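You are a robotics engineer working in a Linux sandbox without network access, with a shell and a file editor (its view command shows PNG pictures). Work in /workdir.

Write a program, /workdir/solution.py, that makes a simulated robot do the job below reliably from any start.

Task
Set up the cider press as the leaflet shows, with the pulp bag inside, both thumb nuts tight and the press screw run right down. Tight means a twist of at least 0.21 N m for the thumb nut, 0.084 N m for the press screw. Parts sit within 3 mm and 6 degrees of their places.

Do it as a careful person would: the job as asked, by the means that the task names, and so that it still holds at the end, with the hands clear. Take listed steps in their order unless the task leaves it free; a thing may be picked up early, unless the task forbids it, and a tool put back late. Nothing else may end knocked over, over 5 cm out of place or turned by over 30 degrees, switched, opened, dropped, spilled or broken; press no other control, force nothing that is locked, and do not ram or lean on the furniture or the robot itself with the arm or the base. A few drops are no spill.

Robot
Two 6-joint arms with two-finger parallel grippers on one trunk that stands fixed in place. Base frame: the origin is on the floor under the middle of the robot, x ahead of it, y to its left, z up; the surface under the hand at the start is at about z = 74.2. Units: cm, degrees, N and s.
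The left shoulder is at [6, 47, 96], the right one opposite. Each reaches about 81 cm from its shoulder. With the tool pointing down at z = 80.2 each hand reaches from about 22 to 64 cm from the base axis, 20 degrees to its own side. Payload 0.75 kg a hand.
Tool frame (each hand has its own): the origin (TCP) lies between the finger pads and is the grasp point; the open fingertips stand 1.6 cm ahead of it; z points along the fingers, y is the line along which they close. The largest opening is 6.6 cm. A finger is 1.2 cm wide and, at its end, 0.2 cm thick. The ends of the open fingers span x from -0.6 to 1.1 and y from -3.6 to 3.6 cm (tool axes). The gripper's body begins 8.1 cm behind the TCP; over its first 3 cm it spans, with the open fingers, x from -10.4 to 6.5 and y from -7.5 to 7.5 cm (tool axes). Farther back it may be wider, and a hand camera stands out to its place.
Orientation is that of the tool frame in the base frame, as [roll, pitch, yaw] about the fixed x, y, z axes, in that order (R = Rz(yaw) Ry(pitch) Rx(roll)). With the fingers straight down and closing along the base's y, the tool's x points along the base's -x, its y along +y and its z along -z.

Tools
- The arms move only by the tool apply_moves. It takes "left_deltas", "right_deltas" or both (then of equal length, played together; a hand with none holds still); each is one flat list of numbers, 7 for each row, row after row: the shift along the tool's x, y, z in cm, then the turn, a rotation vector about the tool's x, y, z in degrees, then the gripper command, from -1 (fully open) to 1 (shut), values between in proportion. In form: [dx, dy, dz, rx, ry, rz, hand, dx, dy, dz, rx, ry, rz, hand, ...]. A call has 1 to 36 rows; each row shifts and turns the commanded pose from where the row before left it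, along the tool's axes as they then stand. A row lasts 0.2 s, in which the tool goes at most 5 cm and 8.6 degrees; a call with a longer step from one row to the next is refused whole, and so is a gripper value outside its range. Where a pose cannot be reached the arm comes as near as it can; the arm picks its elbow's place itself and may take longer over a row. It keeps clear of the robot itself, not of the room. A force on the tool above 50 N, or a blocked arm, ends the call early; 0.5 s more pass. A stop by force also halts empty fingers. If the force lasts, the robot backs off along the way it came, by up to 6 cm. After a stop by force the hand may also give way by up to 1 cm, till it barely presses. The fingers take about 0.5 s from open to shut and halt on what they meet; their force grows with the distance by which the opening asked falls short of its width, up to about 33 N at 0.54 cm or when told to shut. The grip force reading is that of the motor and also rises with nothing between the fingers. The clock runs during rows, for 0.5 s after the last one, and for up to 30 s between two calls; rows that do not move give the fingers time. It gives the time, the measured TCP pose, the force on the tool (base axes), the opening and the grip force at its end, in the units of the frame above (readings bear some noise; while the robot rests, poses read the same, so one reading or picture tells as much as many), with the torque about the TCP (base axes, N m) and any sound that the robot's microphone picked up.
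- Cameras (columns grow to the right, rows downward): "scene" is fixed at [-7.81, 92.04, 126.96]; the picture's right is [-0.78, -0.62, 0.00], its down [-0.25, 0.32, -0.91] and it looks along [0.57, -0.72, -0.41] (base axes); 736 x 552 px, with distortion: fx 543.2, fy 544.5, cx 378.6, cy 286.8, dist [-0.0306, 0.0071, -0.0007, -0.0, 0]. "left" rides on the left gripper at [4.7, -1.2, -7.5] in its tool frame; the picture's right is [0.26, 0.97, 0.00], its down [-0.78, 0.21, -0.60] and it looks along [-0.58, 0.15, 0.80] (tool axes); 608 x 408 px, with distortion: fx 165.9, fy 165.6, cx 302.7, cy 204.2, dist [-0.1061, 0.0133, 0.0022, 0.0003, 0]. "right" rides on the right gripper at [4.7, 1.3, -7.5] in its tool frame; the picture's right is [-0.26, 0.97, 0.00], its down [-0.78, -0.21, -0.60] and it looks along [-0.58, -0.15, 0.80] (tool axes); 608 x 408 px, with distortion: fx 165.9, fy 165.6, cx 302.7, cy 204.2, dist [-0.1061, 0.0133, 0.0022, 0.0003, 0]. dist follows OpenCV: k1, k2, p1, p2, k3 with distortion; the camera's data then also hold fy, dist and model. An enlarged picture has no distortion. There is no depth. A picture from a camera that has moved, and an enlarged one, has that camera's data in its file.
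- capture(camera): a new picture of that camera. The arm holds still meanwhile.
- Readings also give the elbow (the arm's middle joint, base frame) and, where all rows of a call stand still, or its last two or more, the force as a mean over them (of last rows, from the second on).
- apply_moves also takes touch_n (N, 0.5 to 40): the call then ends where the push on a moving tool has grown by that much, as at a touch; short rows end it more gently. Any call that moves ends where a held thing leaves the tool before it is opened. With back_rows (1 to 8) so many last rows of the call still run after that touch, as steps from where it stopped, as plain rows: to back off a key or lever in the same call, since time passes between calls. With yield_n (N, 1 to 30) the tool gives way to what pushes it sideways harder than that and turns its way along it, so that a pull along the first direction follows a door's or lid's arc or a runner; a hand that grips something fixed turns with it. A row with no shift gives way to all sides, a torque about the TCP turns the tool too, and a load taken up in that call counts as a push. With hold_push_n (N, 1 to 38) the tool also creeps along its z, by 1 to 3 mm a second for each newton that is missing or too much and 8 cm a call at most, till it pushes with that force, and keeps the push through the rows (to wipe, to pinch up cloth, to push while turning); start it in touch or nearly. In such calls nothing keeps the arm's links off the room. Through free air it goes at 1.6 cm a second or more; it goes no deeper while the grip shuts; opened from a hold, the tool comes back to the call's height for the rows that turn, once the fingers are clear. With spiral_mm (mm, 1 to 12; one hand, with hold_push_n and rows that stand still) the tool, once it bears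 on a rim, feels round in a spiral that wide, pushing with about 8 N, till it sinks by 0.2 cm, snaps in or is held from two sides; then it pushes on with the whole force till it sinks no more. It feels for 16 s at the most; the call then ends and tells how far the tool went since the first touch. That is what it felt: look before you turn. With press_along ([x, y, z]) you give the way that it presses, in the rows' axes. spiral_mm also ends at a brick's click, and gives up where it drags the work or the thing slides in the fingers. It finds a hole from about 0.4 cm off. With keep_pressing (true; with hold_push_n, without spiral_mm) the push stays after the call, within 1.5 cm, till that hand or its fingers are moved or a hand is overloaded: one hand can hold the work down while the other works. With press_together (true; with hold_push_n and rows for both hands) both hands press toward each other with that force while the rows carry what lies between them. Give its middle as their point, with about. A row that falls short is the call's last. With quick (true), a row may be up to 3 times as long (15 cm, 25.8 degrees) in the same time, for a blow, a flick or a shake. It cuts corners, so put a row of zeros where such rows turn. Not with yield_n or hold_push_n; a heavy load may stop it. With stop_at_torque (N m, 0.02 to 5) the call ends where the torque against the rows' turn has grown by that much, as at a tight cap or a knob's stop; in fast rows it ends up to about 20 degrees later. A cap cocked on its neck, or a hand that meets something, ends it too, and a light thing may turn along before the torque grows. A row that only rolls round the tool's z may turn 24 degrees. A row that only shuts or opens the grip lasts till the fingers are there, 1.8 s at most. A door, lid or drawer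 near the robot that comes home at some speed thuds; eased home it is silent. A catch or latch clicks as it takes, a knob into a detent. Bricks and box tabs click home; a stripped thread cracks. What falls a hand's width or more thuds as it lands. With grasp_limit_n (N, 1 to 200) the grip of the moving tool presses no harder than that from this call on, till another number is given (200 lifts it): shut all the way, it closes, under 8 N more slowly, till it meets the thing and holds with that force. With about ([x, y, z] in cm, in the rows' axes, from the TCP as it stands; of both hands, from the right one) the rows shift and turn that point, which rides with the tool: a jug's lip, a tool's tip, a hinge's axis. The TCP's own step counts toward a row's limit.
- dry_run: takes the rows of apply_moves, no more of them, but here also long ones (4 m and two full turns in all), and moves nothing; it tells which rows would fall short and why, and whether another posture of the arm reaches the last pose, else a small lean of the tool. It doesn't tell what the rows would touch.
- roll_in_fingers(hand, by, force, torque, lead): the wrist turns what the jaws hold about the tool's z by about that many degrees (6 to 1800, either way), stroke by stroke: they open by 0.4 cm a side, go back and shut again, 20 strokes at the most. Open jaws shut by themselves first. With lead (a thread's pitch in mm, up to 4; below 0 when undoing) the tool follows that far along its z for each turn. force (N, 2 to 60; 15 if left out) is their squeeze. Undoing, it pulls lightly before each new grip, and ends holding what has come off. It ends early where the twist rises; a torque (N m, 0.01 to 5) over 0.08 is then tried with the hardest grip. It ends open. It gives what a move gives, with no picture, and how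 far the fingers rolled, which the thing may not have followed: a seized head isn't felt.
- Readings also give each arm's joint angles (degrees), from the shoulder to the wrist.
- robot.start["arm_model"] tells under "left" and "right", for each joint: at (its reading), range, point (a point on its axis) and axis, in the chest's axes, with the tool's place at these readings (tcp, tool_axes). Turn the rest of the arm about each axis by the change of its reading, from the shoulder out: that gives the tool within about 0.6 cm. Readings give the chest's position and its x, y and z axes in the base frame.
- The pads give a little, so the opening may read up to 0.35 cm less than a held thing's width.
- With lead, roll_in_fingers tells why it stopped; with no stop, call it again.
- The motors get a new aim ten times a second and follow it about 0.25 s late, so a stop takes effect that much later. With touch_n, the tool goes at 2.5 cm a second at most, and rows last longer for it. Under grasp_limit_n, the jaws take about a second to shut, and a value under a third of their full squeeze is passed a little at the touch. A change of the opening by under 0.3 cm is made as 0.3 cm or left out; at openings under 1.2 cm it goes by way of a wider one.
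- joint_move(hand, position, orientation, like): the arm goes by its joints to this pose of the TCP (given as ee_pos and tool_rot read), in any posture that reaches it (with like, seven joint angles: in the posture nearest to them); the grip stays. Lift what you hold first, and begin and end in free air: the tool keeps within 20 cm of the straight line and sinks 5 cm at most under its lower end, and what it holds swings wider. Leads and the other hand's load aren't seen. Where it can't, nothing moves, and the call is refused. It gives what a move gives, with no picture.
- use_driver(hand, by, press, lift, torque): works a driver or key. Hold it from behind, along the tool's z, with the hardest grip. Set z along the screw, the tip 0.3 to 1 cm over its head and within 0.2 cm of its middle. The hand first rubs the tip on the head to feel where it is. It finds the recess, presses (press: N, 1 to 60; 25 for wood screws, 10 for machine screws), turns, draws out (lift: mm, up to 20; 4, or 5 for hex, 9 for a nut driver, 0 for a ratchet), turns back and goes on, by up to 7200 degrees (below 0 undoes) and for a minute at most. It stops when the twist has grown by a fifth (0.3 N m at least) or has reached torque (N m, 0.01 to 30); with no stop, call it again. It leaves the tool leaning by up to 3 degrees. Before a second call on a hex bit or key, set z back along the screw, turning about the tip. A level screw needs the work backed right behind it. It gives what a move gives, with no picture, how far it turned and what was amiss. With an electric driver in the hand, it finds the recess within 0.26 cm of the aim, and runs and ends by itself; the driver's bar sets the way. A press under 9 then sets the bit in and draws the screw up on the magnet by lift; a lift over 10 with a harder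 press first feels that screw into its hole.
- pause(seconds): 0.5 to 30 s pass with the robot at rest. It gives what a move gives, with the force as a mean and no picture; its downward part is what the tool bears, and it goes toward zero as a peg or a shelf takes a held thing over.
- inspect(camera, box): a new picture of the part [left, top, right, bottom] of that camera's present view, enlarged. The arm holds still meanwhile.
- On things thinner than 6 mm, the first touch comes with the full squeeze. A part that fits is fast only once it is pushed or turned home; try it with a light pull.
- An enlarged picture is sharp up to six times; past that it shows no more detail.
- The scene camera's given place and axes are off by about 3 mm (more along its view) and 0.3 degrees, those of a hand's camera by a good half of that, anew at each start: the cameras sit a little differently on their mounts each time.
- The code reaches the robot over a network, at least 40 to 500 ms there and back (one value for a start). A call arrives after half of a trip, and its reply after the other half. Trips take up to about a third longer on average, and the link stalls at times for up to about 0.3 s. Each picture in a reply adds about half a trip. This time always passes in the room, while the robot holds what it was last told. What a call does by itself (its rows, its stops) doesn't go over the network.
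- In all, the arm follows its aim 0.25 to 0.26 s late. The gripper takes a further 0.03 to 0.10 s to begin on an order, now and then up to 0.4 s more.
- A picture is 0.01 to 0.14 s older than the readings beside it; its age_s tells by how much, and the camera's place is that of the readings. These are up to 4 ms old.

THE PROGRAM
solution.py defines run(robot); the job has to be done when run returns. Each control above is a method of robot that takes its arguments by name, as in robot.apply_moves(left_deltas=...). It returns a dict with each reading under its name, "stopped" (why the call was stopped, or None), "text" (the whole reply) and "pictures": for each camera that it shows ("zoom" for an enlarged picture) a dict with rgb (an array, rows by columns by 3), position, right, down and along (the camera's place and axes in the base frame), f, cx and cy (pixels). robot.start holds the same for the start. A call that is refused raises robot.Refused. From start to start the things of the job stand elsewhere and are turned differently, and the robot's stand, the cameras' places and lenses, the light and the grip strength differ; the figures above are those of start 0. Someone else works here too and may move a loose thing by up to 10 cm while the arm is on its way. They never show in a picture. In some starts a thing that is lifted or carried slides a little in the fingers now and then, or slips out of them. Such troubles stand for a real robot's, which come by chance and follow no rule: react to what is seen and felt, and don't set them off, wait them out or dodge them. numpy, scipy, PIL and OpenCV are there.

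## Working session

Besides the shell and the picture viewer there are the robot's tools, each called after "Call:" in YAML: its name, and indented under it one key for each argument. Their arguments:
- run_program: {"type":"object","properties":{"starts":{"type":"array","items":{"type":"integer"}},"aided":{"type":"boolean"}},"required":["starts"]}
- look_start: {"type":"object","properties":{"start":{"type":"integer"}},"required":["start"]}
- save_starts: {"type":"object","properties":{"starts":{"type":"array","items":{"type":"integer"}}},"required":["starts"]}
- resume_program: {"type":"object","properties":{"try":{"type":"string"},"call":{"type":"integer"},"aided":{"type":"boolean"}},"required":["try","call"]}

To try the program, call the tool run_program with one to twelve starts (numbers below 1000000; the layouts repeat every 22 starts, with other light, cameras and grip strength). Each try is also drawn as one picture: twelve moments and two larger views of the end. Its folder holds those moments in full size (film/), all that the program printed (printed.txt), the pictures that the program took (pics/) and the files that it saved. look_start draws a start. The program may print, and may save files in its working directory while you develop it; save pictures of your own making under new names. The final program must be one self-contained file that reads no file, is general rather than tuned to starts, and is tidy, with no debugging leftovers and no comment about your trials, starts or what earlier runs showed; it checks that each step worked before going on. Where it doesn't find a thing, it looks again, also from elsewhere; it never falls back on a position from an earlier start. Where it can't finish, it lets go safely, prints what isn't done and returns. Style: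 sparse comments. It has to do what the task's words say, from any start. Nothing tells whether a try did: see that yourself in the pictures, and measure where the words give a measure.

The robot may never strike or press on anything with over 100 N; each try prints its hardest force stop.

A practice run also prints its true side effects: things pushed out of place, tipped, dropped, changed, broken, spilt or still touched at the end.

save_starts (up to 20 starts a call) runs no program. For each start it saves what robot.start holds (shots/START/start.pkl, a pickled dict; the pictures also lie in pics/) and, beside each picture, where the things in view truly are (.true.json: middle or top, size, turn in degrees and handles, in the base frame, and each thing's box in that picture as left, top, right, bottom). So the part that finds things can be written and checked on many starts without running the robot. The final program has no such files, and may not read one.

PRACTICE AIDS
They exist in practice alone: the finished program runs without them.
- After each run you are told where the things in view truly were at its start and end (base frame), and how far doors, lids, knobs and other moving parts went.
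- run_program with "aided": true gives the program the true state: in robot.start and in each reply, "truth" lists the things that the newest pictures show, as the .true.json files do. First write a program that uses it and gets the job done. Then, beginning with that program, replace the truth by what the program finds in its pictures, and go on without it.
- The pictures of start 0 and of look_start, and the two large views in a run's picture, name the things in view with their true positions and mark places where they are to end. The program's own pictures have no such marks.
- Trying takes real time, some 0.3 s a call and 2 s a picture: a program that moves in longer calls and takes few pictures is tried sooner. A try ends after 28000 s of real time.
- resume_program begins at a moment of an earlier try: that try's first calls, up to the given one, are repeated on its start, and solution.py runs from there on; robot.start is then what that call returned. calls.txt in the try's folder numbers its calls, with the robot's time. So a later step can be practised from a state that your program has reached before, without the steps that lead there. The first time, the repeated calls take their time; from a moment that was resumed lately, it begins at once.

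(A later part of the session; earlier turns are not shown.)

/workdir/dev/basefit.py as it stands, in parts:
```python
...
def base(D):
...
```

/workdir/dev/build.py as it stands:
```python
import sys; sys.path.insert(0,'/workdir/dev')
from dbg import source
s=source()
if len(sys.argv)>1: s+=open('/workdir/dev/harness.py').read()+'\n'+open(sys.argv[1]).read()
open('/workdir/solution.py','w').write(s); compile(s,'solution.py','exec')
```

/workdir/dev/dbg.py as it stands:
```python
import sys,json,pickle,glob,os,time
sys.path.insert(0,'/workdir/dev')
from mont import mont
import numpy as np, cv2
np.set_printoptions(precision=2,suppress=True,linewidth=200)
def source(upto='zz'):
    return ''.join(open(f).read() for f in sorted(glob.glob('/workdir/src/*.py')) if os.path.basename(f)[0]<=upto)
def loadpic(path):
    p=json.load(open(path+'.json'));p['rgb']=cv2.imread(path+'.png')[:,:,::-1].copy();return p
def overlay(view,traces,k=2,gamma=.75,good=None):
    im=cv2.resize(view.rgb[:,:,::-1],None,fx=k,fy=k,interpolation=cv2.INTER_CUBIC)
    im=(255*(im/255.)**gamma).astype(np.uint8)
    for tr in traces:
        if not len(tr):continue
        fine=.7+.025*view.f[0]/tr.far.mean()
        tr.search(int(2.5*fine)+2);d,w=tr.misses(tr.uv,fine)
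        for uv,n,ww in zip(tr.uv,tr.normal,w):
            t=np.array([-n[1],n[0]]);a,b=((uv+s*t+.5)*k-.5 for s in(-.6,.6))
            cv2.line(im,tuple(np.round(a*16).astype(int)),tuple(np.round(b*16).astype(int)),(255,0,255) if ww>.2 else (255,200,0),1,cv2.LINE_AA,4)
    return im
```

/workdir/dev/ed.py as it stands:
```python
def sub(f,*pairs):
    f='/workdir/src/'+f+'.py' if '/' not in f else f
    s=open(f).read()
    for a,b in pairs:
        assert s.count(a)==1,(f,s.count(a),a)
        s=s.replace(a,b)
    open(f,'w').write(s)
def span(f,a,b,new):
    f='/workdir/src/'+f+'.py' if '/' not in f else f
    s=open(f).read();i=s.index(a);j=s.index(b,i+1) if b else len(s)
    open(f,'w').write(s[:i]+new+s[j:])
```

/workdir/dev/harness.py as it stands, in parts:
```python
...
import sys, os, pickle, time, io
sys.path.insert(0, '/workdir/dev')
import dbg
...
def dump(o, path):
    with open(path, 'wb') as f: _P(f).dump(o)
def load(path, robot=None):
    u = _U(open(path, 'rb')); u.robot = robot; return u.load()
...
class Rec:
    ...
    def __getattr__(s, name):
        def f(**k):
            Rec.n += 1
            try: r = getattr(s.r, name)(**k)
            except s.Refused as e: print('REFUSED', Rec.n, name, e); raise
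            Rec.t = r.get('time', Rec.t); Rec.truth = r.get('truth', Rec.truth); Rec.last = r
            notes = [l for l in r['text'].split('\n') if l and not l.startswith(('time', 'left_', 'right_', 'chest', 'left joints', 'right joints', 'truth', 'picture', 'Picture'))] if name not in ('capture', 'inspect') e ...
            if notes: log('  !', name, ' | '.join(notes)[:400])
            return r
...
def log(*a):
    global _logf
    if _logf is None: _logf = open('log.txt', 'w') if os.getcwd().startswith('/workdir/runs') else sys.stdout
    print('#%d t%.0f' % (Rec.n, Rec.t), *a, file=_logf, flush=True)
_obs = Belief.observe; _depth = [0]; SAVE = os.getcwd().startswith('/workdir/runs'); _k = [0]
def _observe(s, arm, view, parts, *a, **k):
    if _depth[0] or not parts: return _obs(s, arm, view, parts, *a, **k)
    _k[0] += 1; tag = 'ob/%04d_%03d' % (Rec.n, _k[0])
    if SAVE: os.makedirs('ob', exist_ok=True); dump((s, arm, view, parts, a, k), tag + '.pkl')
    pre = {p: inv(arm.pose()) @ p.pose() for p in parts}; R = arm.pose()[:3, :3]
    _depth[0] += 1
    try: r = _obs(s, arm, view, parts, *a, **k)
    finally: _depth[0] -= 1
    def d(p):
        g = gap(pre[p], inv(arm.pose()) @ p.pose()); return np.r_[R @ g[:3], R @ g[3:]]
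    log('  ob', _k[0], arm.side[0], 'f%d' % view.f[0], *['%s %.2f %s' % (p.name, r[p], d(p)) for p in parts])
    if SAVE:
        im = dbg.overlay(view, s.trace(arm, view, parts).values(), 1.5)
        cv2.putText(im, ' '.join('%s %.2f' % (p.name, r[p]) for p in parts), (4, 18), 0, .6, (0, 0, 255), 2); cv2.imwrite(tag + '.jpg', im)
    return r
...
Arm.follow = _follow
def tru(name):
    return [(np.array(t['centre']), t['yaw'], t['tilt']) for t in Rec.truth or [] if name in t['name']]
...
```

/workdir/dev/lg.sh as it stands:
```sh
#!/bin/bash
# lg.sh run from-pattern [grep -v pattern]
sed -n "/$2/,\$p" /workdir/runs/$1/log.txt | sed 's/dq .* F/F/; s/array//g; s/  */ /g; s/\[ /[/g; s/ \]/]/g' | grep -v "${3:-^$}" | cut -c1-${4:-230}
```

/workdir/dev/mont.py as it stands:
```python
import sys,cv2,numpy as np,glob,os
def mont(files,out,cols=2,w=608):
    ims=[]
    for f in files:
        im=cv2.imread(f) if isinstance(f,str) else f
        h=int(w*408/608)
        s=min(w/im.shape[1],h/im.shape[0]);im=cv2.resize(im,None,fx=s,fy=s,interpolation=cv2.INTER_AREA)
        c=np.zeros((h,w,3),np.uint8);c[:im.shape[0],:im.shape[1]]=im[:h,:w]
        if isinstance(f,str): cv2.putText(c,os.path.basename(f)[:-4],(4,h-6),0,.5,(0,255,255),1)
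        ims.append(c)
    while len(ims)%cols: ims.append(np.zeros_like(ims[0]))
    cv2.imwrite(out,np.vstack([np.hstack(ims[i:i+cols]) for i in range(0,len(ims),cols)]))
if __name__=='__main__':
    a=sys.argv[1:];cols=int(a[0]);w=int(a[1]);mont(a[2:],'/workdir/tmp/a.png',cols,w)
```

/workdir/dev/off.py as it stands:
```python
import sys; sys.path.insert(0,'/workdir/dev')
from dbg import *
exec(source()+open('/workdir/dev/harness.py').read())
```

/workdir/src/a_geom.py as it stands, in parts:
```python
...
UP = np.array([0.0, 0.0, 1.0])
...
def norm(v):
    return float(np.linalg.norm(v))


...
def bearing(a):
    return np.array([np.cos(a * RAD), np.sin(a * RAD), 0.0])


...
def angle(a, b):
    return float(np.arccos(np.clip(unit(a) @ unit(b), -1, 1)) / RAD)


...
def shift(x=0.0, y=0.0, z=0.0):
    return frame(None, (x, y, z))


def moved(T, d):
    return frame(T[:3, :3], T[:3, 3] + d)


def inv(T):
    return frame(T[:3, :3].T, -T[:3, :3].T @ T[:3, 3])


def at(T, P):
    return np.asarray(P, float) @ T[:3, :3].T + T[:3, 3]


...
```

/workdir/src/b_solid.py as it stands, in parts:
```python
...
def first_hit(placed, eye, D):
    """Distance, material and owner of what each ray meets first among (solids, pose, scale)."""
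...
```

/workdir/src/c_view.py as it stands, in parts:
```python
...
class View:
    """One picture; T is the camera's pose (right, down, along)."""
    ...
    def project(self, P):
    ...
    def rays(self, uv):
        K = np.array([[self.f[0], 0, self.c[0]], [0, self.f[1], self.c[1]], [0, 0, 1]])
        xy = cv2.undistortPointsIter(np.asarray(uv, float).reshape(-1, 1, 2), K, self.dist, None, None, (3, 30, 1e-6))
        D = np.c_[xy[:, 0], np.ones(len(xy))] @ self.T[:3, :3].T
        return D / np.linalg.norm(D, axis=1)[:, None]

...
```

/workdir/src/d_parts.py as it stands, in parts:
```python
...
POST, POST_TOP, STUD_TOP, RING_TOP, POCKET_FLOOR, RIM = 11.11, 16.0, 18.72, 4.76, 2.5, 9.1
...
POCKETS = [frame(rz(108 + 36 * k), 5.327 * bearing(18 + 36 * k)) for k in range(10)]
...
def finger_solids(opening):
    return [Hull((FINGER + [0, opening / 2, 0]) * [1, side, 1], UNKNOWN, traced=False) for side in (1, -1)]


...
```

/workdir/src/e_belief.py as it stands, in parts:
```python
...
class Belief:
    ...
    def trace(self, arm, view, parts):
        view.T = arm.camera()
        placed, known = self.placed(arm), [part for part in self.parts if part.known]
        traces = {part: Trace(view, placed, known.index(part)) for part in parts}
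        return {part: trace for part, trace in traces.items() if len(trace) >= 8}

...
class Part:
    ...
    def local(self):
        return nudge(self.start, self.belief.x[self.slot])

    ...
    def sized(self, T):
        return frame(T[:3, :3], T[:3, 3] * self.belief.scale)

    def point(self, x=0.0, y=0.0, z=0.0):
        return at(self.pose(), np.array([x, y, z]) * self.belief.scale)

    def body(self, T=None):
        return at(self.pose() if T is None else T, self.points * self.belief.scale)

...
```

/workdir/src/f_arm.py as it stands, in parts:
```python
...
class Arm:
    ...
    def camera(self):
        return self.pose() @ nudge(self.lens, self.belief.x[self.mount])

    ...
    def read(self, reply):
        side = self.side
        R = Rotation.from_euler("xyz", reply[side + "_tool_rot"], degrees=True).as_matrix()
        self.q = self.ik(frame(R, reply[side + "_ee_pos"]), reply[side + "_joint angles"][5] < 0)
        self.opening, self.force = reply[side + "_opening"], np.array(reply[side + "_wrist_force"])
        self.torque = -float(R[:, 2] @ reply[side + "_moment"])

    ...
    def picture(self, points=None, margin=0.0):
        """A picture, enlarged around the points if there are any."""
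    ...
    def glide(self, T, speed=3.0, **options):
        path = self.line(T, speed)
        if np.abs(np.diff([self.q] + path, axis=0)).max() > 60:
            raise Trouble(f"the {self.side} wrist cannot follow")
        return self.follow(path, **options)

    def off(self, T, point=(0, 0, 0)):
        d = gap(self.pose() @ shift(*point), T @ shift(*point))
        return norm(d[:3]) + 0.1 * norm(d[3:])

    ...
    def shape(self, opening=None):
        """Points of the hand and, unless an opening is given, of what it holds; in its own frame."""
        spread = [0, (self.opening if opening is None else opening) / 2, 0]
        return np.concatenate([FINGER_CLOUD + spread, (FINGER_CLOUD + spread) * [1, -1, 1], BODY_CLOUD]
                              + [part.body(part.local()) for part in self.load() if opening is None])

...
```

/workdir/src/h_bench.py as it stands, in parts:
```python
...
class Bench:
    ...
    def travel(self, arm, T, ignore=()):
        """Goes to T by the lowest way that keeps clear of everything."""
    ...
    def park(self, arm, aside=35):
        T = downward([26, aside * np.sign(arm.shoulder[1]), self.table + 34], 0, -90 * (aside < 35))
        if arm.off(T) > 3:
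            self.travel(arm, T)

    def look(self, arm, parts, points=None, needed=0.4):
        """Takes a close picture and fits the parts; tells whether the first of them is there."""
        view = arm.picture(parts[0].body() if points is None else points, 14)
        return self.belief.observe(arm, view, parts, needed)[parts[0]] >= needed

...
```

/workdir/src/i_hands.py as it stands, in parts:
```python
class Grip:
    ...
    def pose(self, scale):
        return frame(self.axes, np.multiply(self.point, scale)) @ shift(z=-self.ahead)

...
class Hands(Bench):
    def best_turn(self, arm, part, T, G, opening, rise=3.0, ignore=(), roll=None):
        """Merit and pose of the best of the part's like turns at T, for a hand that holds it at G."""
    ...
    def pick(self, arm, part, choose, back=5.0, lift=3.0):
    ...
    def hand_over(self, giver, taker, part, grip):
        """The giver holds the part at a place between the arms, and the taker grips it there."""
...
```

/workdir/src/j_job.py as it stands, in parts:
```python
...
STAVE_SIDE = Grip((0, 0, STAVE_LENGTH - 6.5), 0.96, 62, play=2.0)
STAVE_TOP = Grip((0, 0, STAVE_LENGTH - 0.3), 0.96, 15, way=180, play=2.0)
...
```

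View /workdir/tmp/a.png

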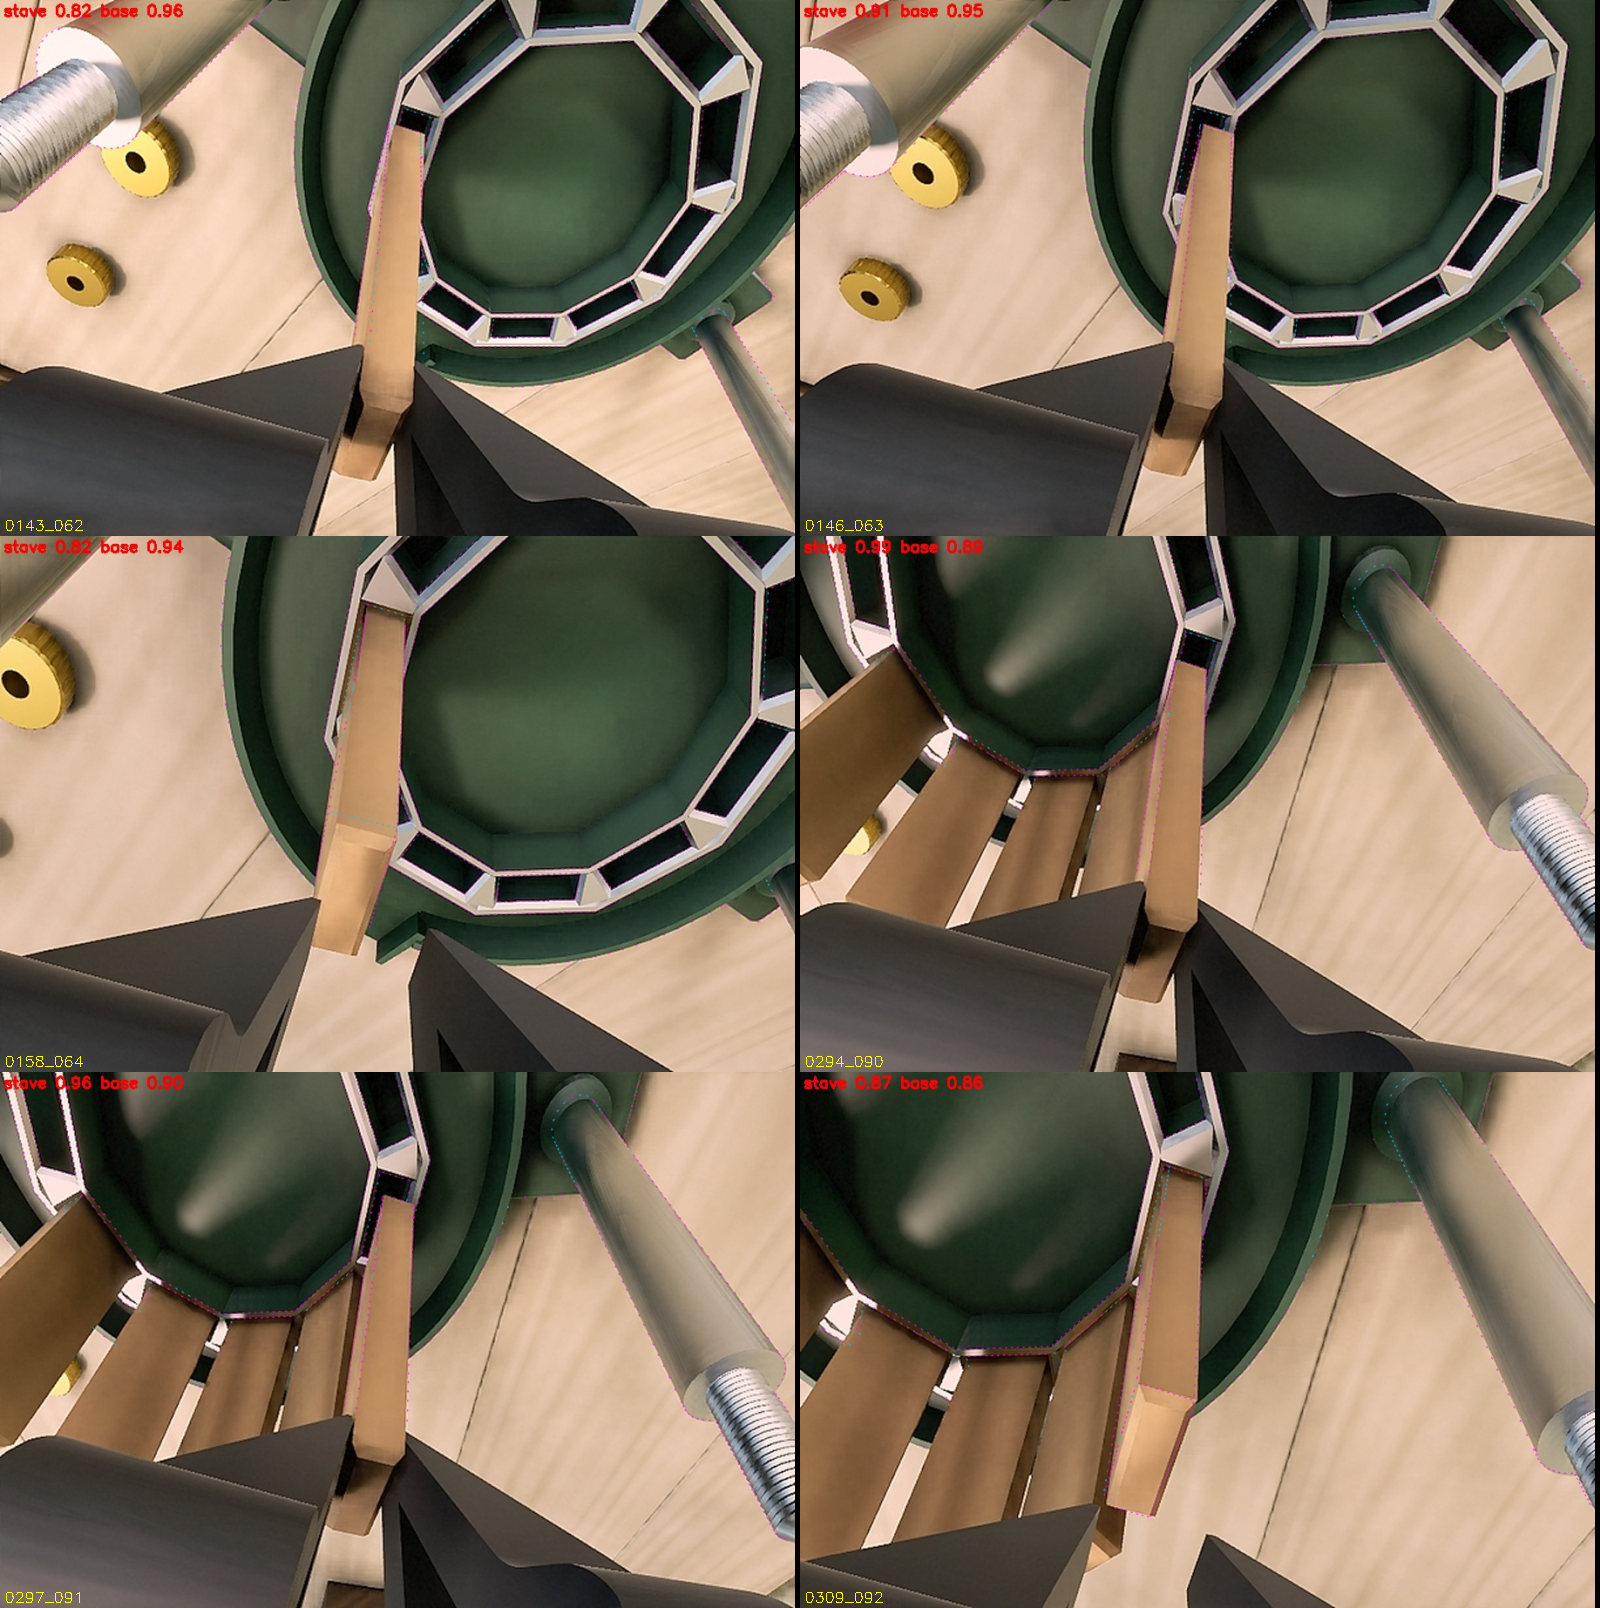

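```bash
cd /workdir && ls runs/015_start2/pics | sed -n '60,66p'; grep -A22 '^#297 ' runs/015_start2/replies.txt | cut -c1-300; for n in 191 227 262 340 376 411 450 484; do awk -v N=$n '{n=substr($1,2)+0} (n>=N-8&&n<=N+1)' runs/015_start2/log.txt | grep ' mv ' | sed 's/dq .* F/F/; s/array//g; s/  */ /g; s/\[ /[/g; s/ \]/]/g' | awk '{printf "%s %s | ", $8, $NF}'; echo; done
```

```text
075_zoom.png
078_zoom.json
078_zoom.png
080_zoom.json
080_zoom.png
084_zoom.json
084_zoom.png
#297 inspect real 453 cpu 36 rss 288 {'camera': 'left', 'box': [197, 70, 428, 225]}
2.27 times; it has an f, cx and cy of its own
#298 apply_moves real 454 cpu 36 rss 288 {'left_deltas': 2}
time: 539.7
left_ee_pos: [48.34, 17.79, 90.49]
left_tool_rot: [-178.0, 18.2, 82.9]
left_wrist_force: [-0.5, 0.3, 0.4]
left_moment: [0.01, -0.04, -0.03]
left_opening: 0.84
left_grasp_force: 32.9
left_joint angles: [27.8, 31.8, 0.0, 75.4, 18.9, 69.2, -75.9]
left_elbow: [24.52, 37.2, 118.31]
right_ee_pos: [23.1, -21.06, 103.02]
right_tool_rot: [179.6, 26.9, -85.4]
right_wrist_force: [1.7, 0.3, 0.7]
right_moment: [-0.02, -0.09, -0.02]
right_opening: 3.05
right_grasp_force: 0.1
right_joint angles: [43.3, -20.3, 0.0, 120.6, 23.3, 64.4, -58.8]
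right_elbow: [2.51, -50.29, 126.19]
left joints allow a turn about the tool's z of: [100.0, -250.0]
chest position: [0.0, 0.0, 95.99]
chest axes: [[1.0, 0.0, 0.0], [0.0, 1.0, 0.0], [0.0, 0.0, 1.0]]
91.07] -0.] | 90.49] 1.] | 90.38] 0.] | 89.77] 1.] | 89.67] -0.] | 89.62] 0.] | 89.77] 1.] | 88.74] 1.] | 87.72] 15.] | 
103.48] 1.] | 91.4] 0.] | 90.98] -0.] | 90.44] 2.] | 90.3] 1.] | 89.58] -0.] | 88.42] 1.] | 87.66] 15.] | 
91.32] 0.] | 91.06] -0.] | 90.32] -0.] | 90.25] 0.] | 89.6] 0.] | 89.64] 0.] | 88.57] 1.] | 87.42] 15.] | 
91.26] 0.] | 91.06] 0.] | 90.26] 1.] | 90.39] -1.] | 89.88] 1.] | 88.58] 1.] | 87.57] 16.] | 
91.32] 0.] | 90.92] 0.] | 90.43] 0.] | 90.26] 0.] | 89.69] 0.] | 88.36] 1.] | 87.44] 12.] | 
91.24] 1.] | 90.96] 2.] | 90.3] 0.] | 90.16] 1.] | 89.54] 1.] | 88.36] 1.] | 87.38] 16.] | 
90.41] 0.] | 90.09] 0.] | 89.79] 1.] | 89.69] 1.] | 89.44] -0.] | 89.74] -1.] | 89.7] -1.] | 88.48] 0.] | 87.36] 14.] | 
104.49] 0.] | 91.39] 1.] | 90.93] 1.] | 90.36] 1.] | 90.12] 0.] | 89.71] -0.] | 88.56] 1.] | 87.39] 17.] | 
```

```bash
cd /workdir && ls runs/015_start2/ob | grep jpg | awk -F_ '($1>=178&&$1<=270)' | tr '\n' ' '; python3 dev/mont.py 2 800 $(ls runs/015_start2/ob/*.jpg | awk -F/ '{split($4,a,"_"); if((a[1]>=180&&a[1]<=195)||(a[1]>=222&&a[1]<=231)||a[1]==266)print}')
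```

```text
0182_069.jpg 0185_070.jpg 0195_071.jpg 0199_072.jpg 0202_073.jpg 0210_074.jpg 0213_075.jpg 0221_076.jpg 0224_077.jpg 0231_078.jpg 0234_079.jpg 0237_080.jpg 0244_081.jpg 0247_082.jpg 0255_083.jpg 0258_084.jpg 0266_085.jpg 0270_086.jpg 
```

View /workdir/tmp/a.png

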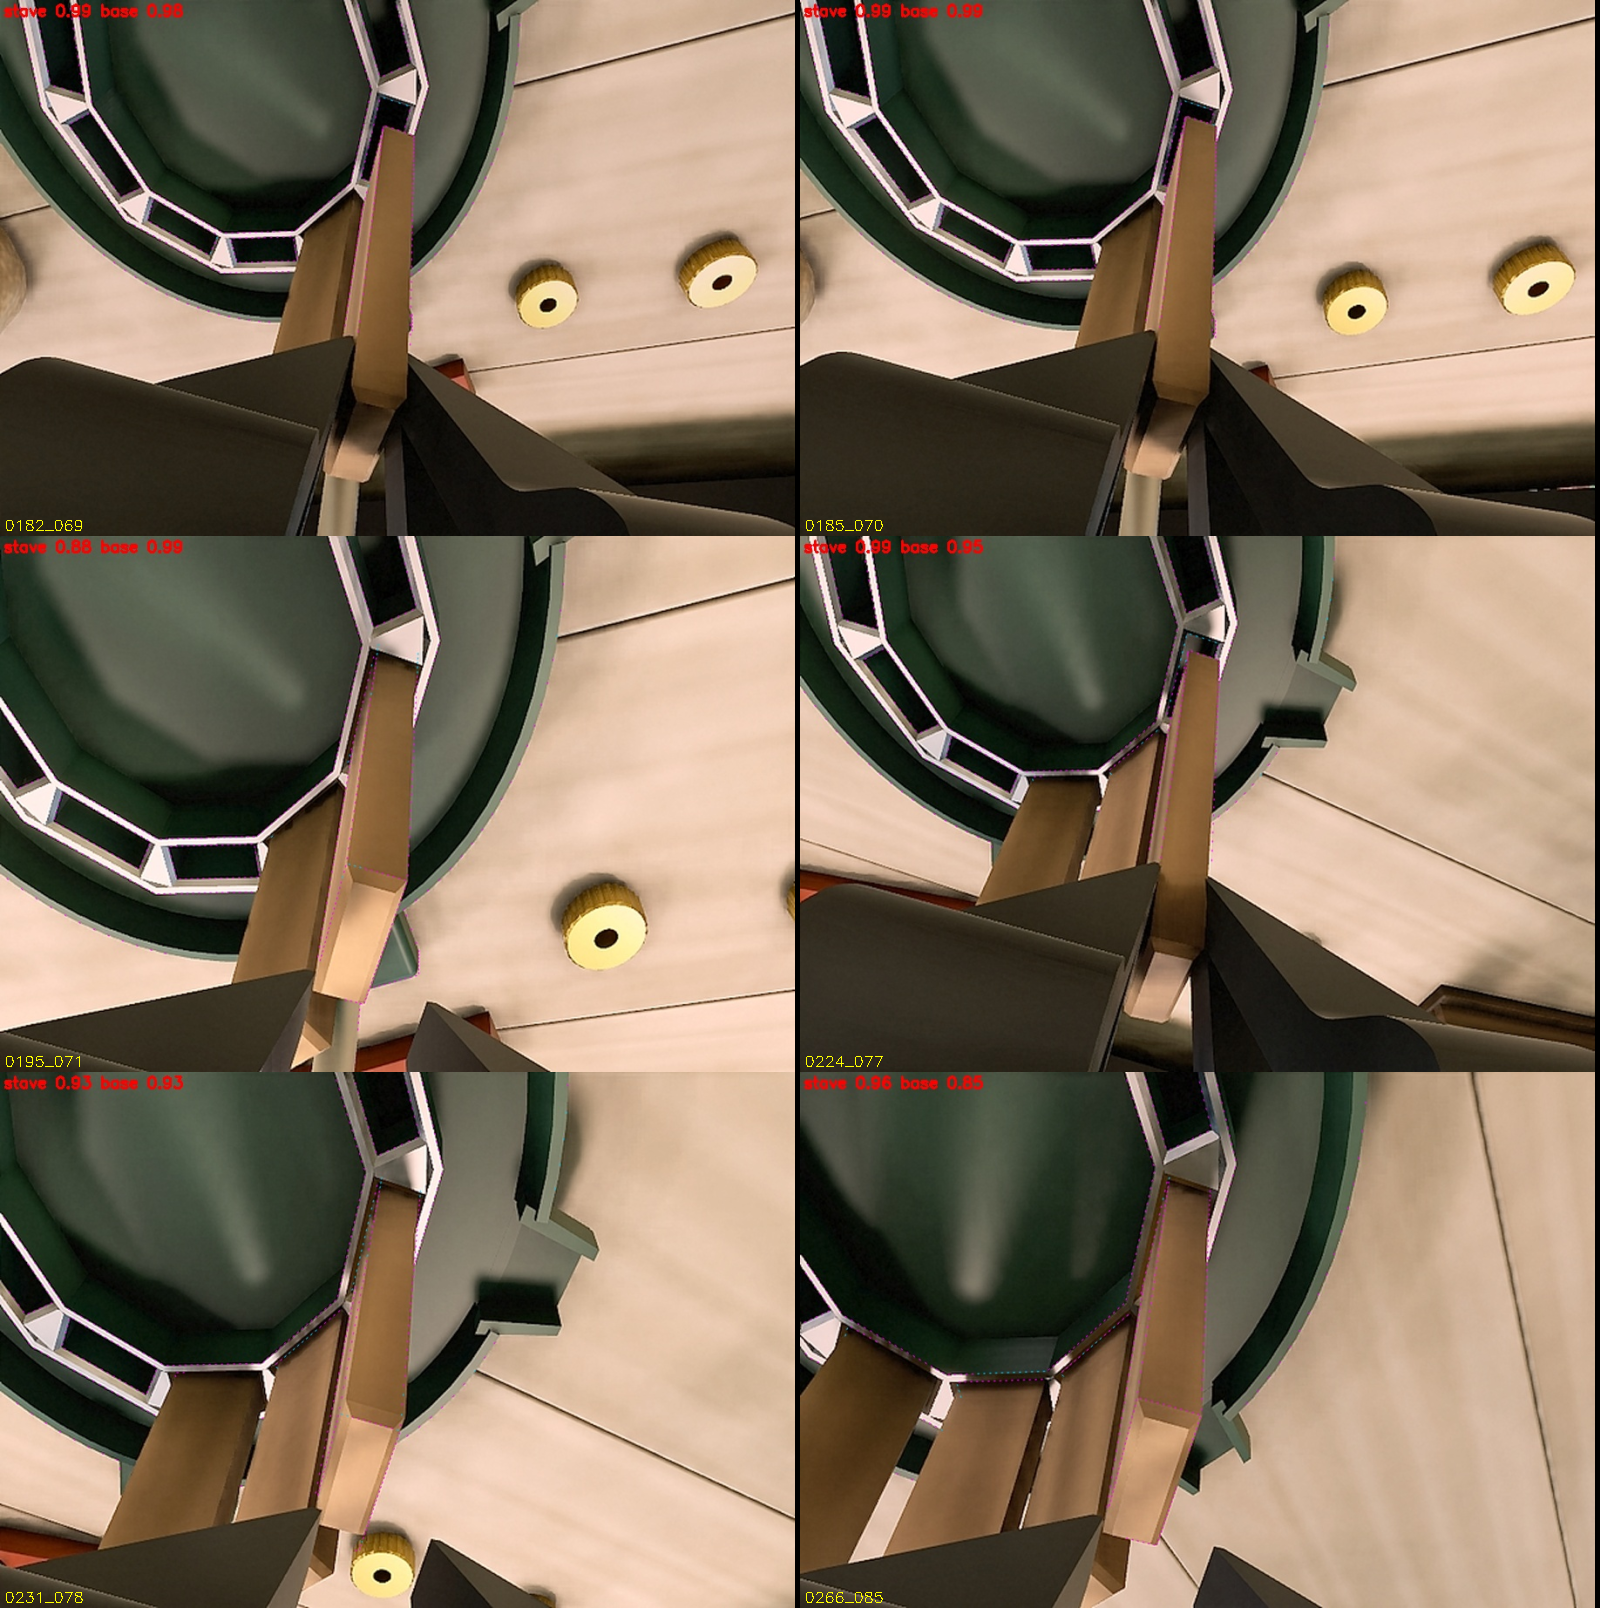

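```bash
cd /workdir && python3 - <<'EOF'
import json,glob
f=sorted(glob.glob('shots/0/pics/*scene*.true.json'))[0]
d=json.load(open(f));print(str(d)[:900])
EOF
python3 - <<'EOF'
import sys;sys.path.insert(0,'/workdir/dev')
from ed import *
sub('/workdir/dev/harness.py',("""*['%s %.2f %s' % (p.name, r[p], d(p)) for p in parts])""","""*['%s %.2f %s%s' % (p.name, r[p], d(p), terr(p)) for p in parts])"""),
("def tru(name):","""def terr(p):
    c = p.point(*(p.points.min(0) + p.points.max(0)) / 2); ts = tru(p.name)
    if not ts: return ''
    t = min(ts, key=lambda t: norm(t[0] - c)); m = t[0]
    if p.name == 'base': m = m + 0.72 * p.belief.scale * bearing(t[1] + 90)
    return ' TE%s tilt %s/%.0f' % (c - m, t[2], angle(p.pose()[:3, 2], UP)) if norm(m - c) < 12 else ''
def tru(name):"""),
("l.startswith(('time',","l.startswith(('stops so far', 'time',"))
EOF
cat > dev/m_f.py <<'EOF'
def s0(J):
    L=J.left;J.park(L,16)
    stave=min((s for s in J.staves if s.parent is J.rack),key=J.rank)
    J.pick(J.right,stave,lambda:STAVE_SIDE,lift=3.5);J.hand_over(J.right,L,stave,STAVE_TOP);J.travel(J.right,moved(J.right.pose(),[0,-10,0]))
def s1(J):
    L=J.left;stave=L.load()[0];base=J.base
    goal=lambda:base.pose()@base.sized(POCKETS[0]@shift(z=POCKET_FLOOR))
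    T=J.best_turn(L,stave,goal(),inv(stave.local()),1.7,3.7)[1];tw=inv(goal())@T
    hand=lambda h:moved(goal()@tw@inv(stave.local()),h*UP)
    J.travel(L,hand(4.2))
    for h in (3.6,3.2,2.9,2.6,2.3,2.0,1.7,1.4,1.1,0.8,0.5):
        J.look(L,[stave,base],np.r_[stave.body(),stave.body(goal())])
        L.glide(hand(h),1.0,free=h>3);log('h',h,stave.point()[2]-goal()[2,3],L.force,Rec.last['left_moment'])
        if h in (2.6,0.8):
            v=View(SC);uv=v.project(L.pose()[:3,3]+3*UP)
            L.robot.inspect(camera='scene',box=[int(uv[0]-110),int(uv[1]-82),int(uv[0]+110),int(uv[1]+83)])
            J.right.picture(at(L.pose(),L.shape()),10);L.picture()
    dump(J,'x.pkl')
def PATCH(J):
    global SC;SC=J.left.robot.capture(camera='scene')['pictures']['scene']
STAGES=[('tow',None),('take',s0),('in',s1)]
EOF
echo /workdir/runs/015_start2/cp_0117_tow.pkl > dev/resume.txt; python3 dev/build.py dev/m_f.py; sed -n 115,119p runs/015_start2/calls.txt | cut -c1-100
```

```text
{'time_s': 0.0, 'things': [{'name': 'press base', 'centre': [60.3, 6.2, 83.4], 'size': [25.4, 19.6, 18.3], 'yaw': -91.0, 'tilt': 0, 'foot_top_z': [74.2, 92.5], 'box': [332, 213, 419, 324]}, {'name': 'oak stave', 'centre': [37.2, -3.8, 80.8], 'size': [2.4, 0.9, 11.3], 'yaw': -89.0, 'tilt': 0, 'foot_top_z': [75.2, 86.5], 'box': [491, 260, 503, 307]}, {'name': 'oak stave', 'centre': [37.3, -9.1, 80.8], 'size': [2.4, 0.9, 11.3], 'yaw': -89.0, 'tilt': 0, 'foot_top_z': [75.2, 86.5], 'box': [502, 253, 514, 299]}, {'name': 'oak stave', 'centre': [37.4, -14.3, 80.8], 'size': [2.4, 0.9, 11.3], 'yaw': -89.0, 'tilt': 0, 'foot_top_z': [75.2, 86.5], 'box': [512, 246, 524, 290]}, {'name': 'oak stave', 'centre': [37.5, -19.6, 80.8], 'size': [2.4, 0.9, 11.3], 'yaw': -89.0, 'tilt': 0, 'foot_top_z': [75.2, 86.5], 'box':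 [521, 240, 534, 283]}, {'name': 'oak stave', 'centre': [37.7, -24.9, 80.8], 'size': [2.
115 205.7 s apply_moves
116 205.9 s inspect
117 206.4 s inspect
118 209.4 s apply_moves
119 218.2 s apply_moves
```

Call:
resume_program:
  try: "015_start2"
  call: 117
  aided: true

```text
start 2: the program ran to its end; ended at 279 s after 53 calls; force stops 0; side effects: cp stave5 is still touched; picture: runs/017_start2/film.png
truly, at the start (base frame, cm): press base middle [51.8, 10.3, 83.3], turned -10.0 degrees; oak stave middle [24.3, -15.6, 80.7], turned -78.0 degrees; oak stave middle [25.4, -20.9, 80.7], turned -78.0 degrees; oak stave middle [26.5, -26.1, 80.7], turned -78.0 degrees; oak stave middle [27.6, -31.3, 80.7], turned -78.0 degrees; oak stave middle [28.7, -36.6, 80.7], turned -78.0 degrees; oak stave middle [31.8, -14.1, 80.7], turned -78.0 degrees; oak stave middle [32.9, -19.3, 80.7], turned -78.0 degrees; oak stave middle [34.0, -24.5, 80.7], turned -78.0 degrees; oak stave middle [35.1, -29.8, 80.7], turned -78.0 degrees; oak stave middle [36.2, -35.0, 80.7], turned -78.0 degrees; top hoop middle [26.8, 56.7, 74.9], turned 154.0 degrees; pulp bag middle [38.7, 36.7, 79.9], turned 176.0 degrees; pressing plate middle [46.5, 57.5, 75.3], turned 9.0 degrees; crossbeam middle [22.9, 23.2, 74.9], turned -76.0 degrees; thumb nut middle [31.3, -1.0, 74.7], turned 18.0 degrees
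truly, at the end (base frame, cm): press base middle [43.1, 17.3, 83.3], turned 10.0 degrees; oak stave middle [24.3, -15.6, 80.7], turned -78.0 degrees; oak stave middle [25.4, -20.9, 80.7], turned -78.0 degrees; oak stave middle [26.5, -26.1, 80.7], turned -78.0 degrees; oak stave middle [27.6, -31.3, 80.7], turned -78.0 degrees; oak stave middle [38.5, 15.4, 82.2], turned -62.0 degrees; oak stave middle [31.8, -14.1, 80.7], turned -78.0 degrees; oak stave middle [32.9, -19.3, 80.7], turned -78.0 degrees; oak stave middle [34.0, -24.5, 80.7], turned -78.0 degrees; oak stave middle [35.1, -29.8, 80.7], turned -78.0 degrees; oak stave middle [36.2, -35.0, 80.7], turned -78.0 degrees; top hoop middle [26.8, 56.7, 74.9], turned 154.0 degrees; pulp bag middle [38.7, 36.7, 79.9], turned 176.0 degrees; pressing plate middle [46.5, 57.5, 75.3], turned 9.0 degrees; crossbeam middle [22.9, 23.2, 74.9], turned -76.0 degrees; thumb nut middle [31.3, -1.0, 74.7], turned 18.0 degrees
```

```bash
cd /workdir && dev/lg.sh 017_start2 '#' ' mv \|close_in' 260
```

```text
#122 t221 ob 1 r f317 stave 0.93 [-0.14 0.09 0.06 0.15 0.21 0.09] TE[1.53 0.6 -0.16] tilt 0/1 rack 0.88 [-0.13 0.09 0.11 0.36 0.08 0.05]
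#125 t224 ob 2 r f259 stave 0.89 [-0.02 0.01 -0.02 -0.38 0.02 0.12] TE[1.52 0.64 -0.17] tilt 0/1 rack 0.88 [-0.02 0.01 -0.04 -0. 0.01 0.03]
#128 t229 grip stave 0.84 0.9438755334234089
#132 t242 ob 3 l f595 stave 0.86 [0.08 0.16 0.15 1.32 -0.16 0.57] TE[1.35 0.58 -0.02] tilt 28/30
#135 t246 ob 4 l f517 stave 0.93 [0.01 0.02 0.04 0.74 -0.02 0.02] TE[1.35 0.55 0.05] tilt 28/29
#138 t250 grip stave 0.84 0.9440650565982586
#141 t255 STAGE take
#143 t258 ob 5 l f386 stave 0.97 [-0.13 0.01 0.13 0.29 0.6 0.73] TE[0.91 0.82 0.25] tilt 1/1 base 0.96 [-0.01 -0.03 -0.06 0.01 0.02 -0.17] TE[0.55 0.58 -0.22] tilt 0/0
#144 t260 h 3.6 3.5387755079930514 [0.1 -0.7 1.9] [-0.01, 0.09, 0.0]
#145 t260 ob 6 l f381 stave 0.97 [0. 0.03 0.07 0.22 -0.05 -0.08] TE[0.88 0.86 0.33] tilt 1/0 base 0.95 [-0.01 0.01 -0.03 0.01 0.02 -0.02] TE[0.55 0.59 -0.23] tilt 0/0
#146 t261 h 3.2 3.160149389908483 [-0.8 -0.3 0.7] [0.04, 0.04, 0.02]
#147 t261 ob 7 l f377 stave 0.98 [-0. 0.02 0.05 0.14 0.01 -0.04] TE[0.88 0.87 0.41] tilt 1/0 base 0.95 [0.01 0. -0.01 -0. -0. -0.01] TE[0.55 0.59 -0.23] tilt 0/0
#148 t263 h 2.9 2.945941184808305 [0.2 0.1 1.4] [0.04, 0.06, -0.02]
#149 t263 ob 8 l f380 stave 1.00 [-0. 0.01 0.03 0.08 0.01 0.01] TE[0.86 0.79 0.47] tilt 1/0 base 0.94 [-0.01 -0.01 -0.01 -0.01 0.01 -0.01] TE[0.55 0.59 -0.24] tilt 0/0
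#150 t265 h 2.6 2.715678300655213 [0. 0.3 1.3] [0.06, 0.02, -0.04]
#154 t265 ob 9 l f376 stave 0.99 [-0. 0.01 0.03 0.09 0.04 -0.01] TE[0.95 0.87 0.44] tilt 1/0 base 0.97 [0.01 -0. -0. -0.01 -0.02 -0.01] TE[0.55 0.59 -0.25] tilt 0/0
#155 t267 h 2.3 2.5355637242951445 [-1. 0.9 5.1] [0.23, 0.25, 0.02]
#156 t267 ob 10 l f381 stave 0.98 [-0. 0.01 0.01 0.06 0.02 -0.02] TE[0.92 0.79 0.53] tilt 1/0 base 0.96 [-0. 0. -0.01 0. 0.01 -0.] TE[0.55 0.59 -0.25] tilt 0/0
#157 t269 h 2.0 2.5379042274430788 [-1.9 1.9 10.4] [0.28, 0.24, 0.0]
#158 t269 ob 11 l f372 stave 0.99 [-0.02 0.02 0.06 0.16 0.14 0.01] TE[0.95 0.81 0.56] tilt 1/0 base 0.96 [0.02 -0.02 -0.01 -0.02 -0.03 -0.01] TE[0.56 0.59 -0.26] tilt 0/0
#159 t271 h 1.7 1.8934115686581237 [1.3 -0.5 1.7] [-0.1, -0.06, -0.01]
#160 t271 ob 12 l f373 stave 0.88 [-0.01 0.02 0.04 0.11 0.07 -0.02] TE[1.05 0.64 0.63] tilt 3/0 base 0.97 [-0.02 0.02 -0.03 0.03 0.04 0.] TE[0.56 0.59 -0.27] tilt 0/0
#161 t273 h 1.4 1.5530795707811933 [0. -2. 1.3] [-0.11, 0.05, 0.02]
#162 t273 ob 13 l f371 stave 0.94 [-0.01 0.01 0.03 0.09 0.03 -0.04] TE[0.97 0.66 0.64] tilt 2/1 base 0.95 [0. -0. -0.01 -0. -0. 0.] TE[0.56 0.59 -0.28] tilt 0/0
#163 t275 h 1.1 1.2837259693907583 [0.4 -1. 0.9] [-0.05, -0.01, -0.05]
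#164 t275 ob 14 l f375 stave 0.96 [-0. 0.01 0.02 0.05 0.01 -0.02] TE[1.04 0.69 0.64] tilt 2/1 base 0.97 [-0. -0.01 -0.01 -0.01 0. 0.] TE[0.56 0.59 -0.28] tilt 0/0
#165 t277 h 0.8 0.9034096859130614 [1.2 -1.5 2.7] [-0.22, -0.17, -0.01]
#169 t277 ob 15 l f380 stave 0.84 [-0.01 0.01 0.03 0.11 0.09 0.02] TE[0.94 0.76 0.71] tilt 2/0 base 0.98 [0. -0. -0.01 -0. -0.01 -0.] TE[0.56 0.59 -0.29] tilt 0/0
#170 t279 h 0.5 0.953261944460408 [-3.1 1.9 14.2] [0.21, 0.3, -0.01]
#170 t279 STAGE in
```

```bash
cd /workdir && cat dev/dbg.py; export OMP_NUM_THREADS=1 OPENBLAS_NUM_THREADS=1 && cat > tmp/f2.py <<'EOF'
exec(open('/workdir/dev/off.py').read())
ims=[]
for f in sys.argv[1:]:
    s,arm,view,parts,a,k=load(f);_obs(s,arm,view,parts,*a,**k)
    tr=s.trace(arm,view,parts[:1]);K=3
    im=overlay(view,tr.values(),K);uv=tr[parts[0]].uv*K;c=int(uv[:,0].mean())
    ims.append(im[:,max(c-200,0):c+200])
cv2.imwrite('/workdir/tmp/a.png',np.hstack(ims))
EOF
python3 tmp/f2.py runs/017_start2/ob/013[25]*.pkl runs/017_start2/ob/0143*.pkl runs/017_start2/ob/0158*.pkl
```

```text
import sys,json,pickle,glob,os,time
sys.path.insert(0,'/workdir/dev')
from mont import mont
import numpy as np, cv2
np.set_printoptions(precision=2,suppress=True,linewidth=200)
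def source(upto='zz'):
    return ''.join(open(f).read() for f in sorted(glob.glob('/workdir/src/*.py')) if os.path.basename(f)[0]<=upto)
def loadpic(path):
    p=json.load(open(path+'.json'));p['rgb']=cv2.imread(path+'.png')[:,:,::-1].copy();return p
def overlay(view,traces,k=2,gamma=.75,good=None):
    im=cv2.resize(view.rgb[:,:,::-1],None,fx=k,fy=k,interpolation=cv2.INTER_CUBIC)
    im=(255*(im/255.)**gamma).astype(np.uint8)
    for tr in traces:
        if not len(tr):continue
        fine=.7+.025*view.f[0]/tr.far.mean()
        tr.search(int(2.5*fine)+2);d,w=tr.misses(tr.uv,fine)
        for uv,n,ww in zip(tr.uv,tr.normal,w):
            t=np.array([-n[1],n[0]]);a,b=((uv+s*t+.5)*k-.5 for s in(-.6,.6))
            cv2.line(im,tuple(np.round(a*16).astype(int)),tuple(np.round(b*16).astype(int)),(255,0,255) if ww>.2 else (255,200,0),1,cv2.LINE_AA,4)
    return im
```

View /workdir/tmp/a.png

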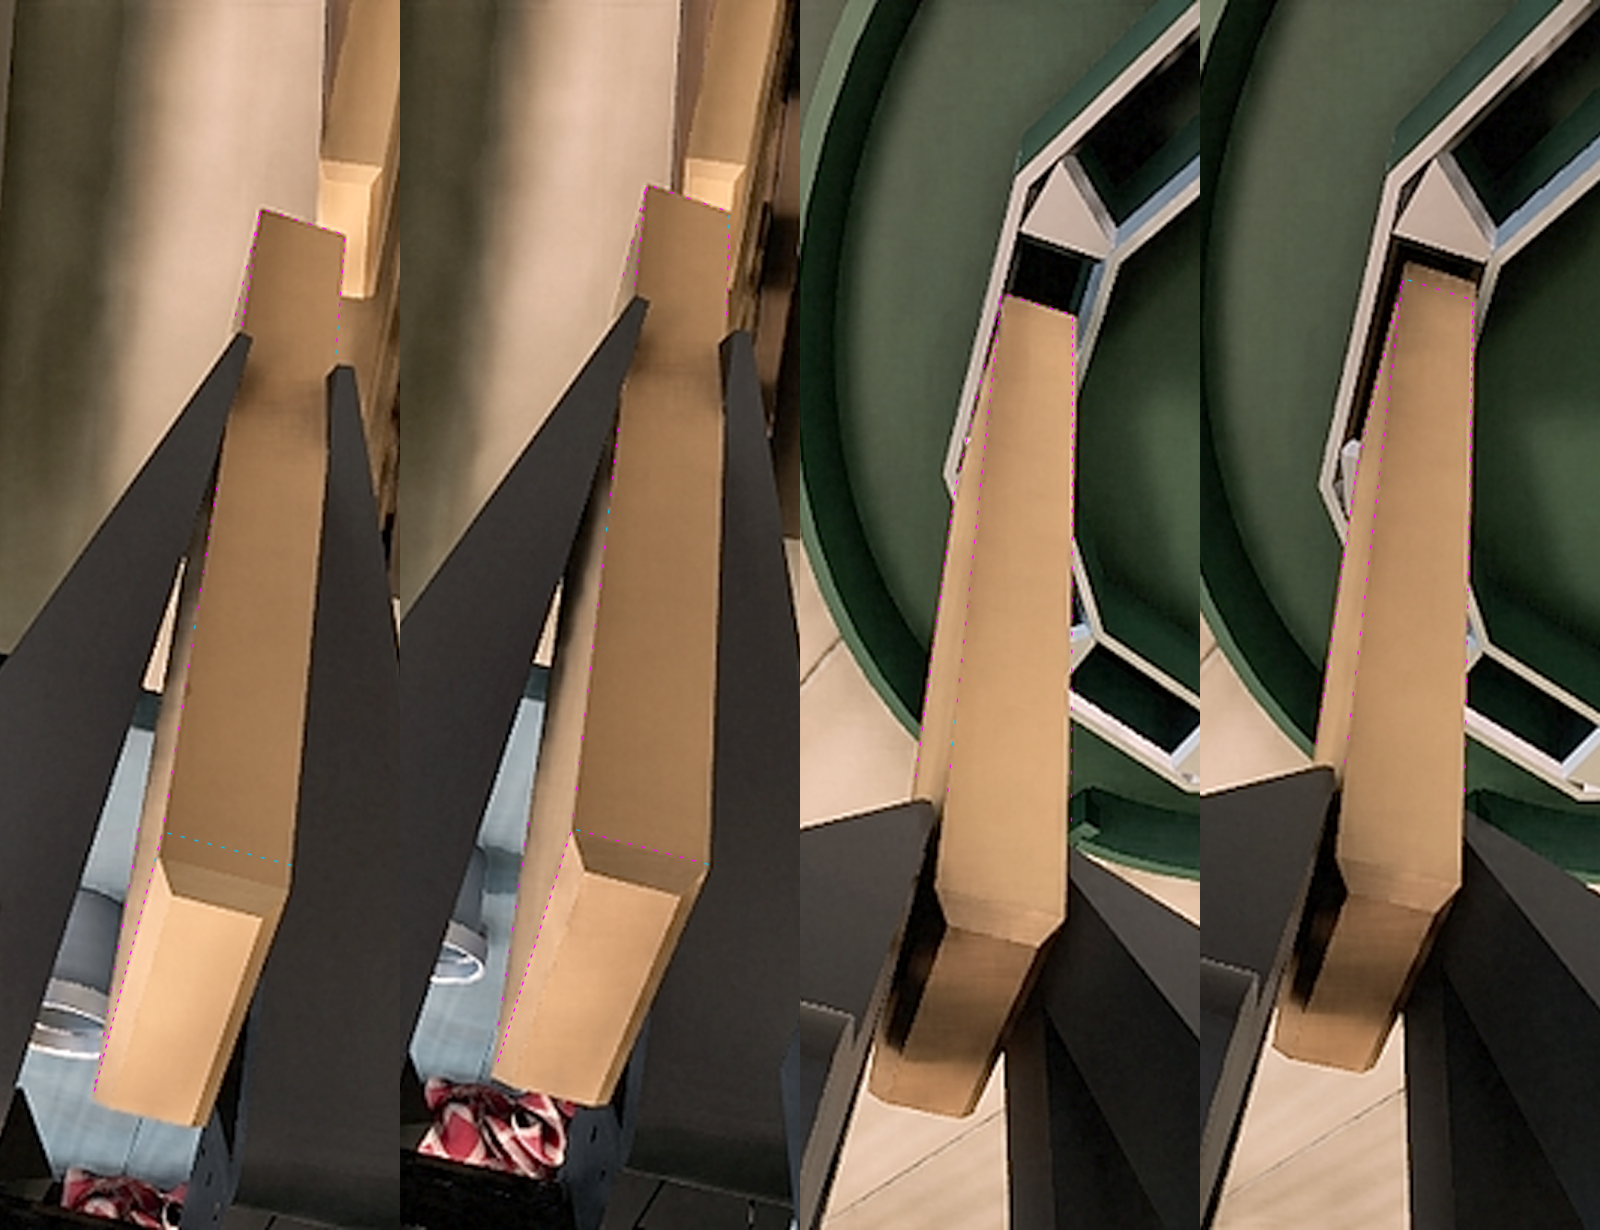

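```bash
cd /workdir && export OMP_NUM_THREADS=1 OPENBLAS_NUM_THREADS=1 && cat > tmp/f3.py <<'EOF'
exec(open('/workdir/dev/off.py').read())
FINGER = np.array([(-0.55, -0.02, 1.62), (0.55, -0.02, 1.62), (-0.55, 0.25, 1.62), (0.55, 0.25, 1.62), (2.85, 0.45, -4.6),
                   (2.85, 2.4, -4.6), (2.85, 0.55, -5.6), (2.85, 2.6, -5.6), (-2.85, 0.55, -5.2), (-2.85, 2.6, -5.2),
                   (2.1, 0.7, -8), (2.1, 2.8, -8), (-2, 0.7, -8), (-2, 2.8, -8)])
ims=[]
fs=glob.glob('runs/017_start2/ob/0135*.pkl')+glob.glob('runs/017_start2/ob/0143*.pkl')+glob.glob('runs/017_start2/ob/0125*.pkl')+glob.glob('runs/015_start2/ob/0195*.pkl')+sorted(glob.glob('runs/015_start2/ob/0*.pkl'))[:1]+sorted(glob.glob('runs/015_start6/ob/0*.pkl'))[-9:-8]
for f in fs:
    s,arm,view,parts,a,k=load(f);view.T=arm.camera()
    im=overlay(view,[],1.5,.55)
    uv=np.mgrid[0:im.shape[0],0:im.shape[1]][::-1].transpose(1,2,0)[::2,::2]
    o=first_hit([(finger_solids(arm.opening),arm.pose(),1)],view.T[:3,3],view.rays(uv.reshape(-1,2)/1.5))[2].reshape(uv.shape[:2])>=0
    cs=cv2.findContours(np.uint8(o),cv2.RETR_LIST,cv2.CHAIN_APPROX_NONE)[0]
    cv2.polylines(im,[c*2 for c in cs],True,(0,0,255),1);ims.append(im);print(arm.side,arm.opening,s.x[arm.mount])
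mont(ims,'/workdir/tmp/a.png',2,800)
EOF
python3 tmp/f3.py
```

```text
left 2.98 [-0.07 -0.05 -0.09  0.05 -0.22  0.01]
left 0.84 [-0.07 -0.05 -0.09  0.05 -0.22  0.01]
right 2.9 [-0.02 -0.12  0.21 -0.15 -0.04  0.01]
left 1.63 [-0.09 -0.03 -0.06  0.06 -0.16  0.05]
left 6.6 [0. 0. 0. 0. 0. 0.]
left 4.56 [ 0.12  0.01  0.12 -0.05 -0.18 -0.01]
```

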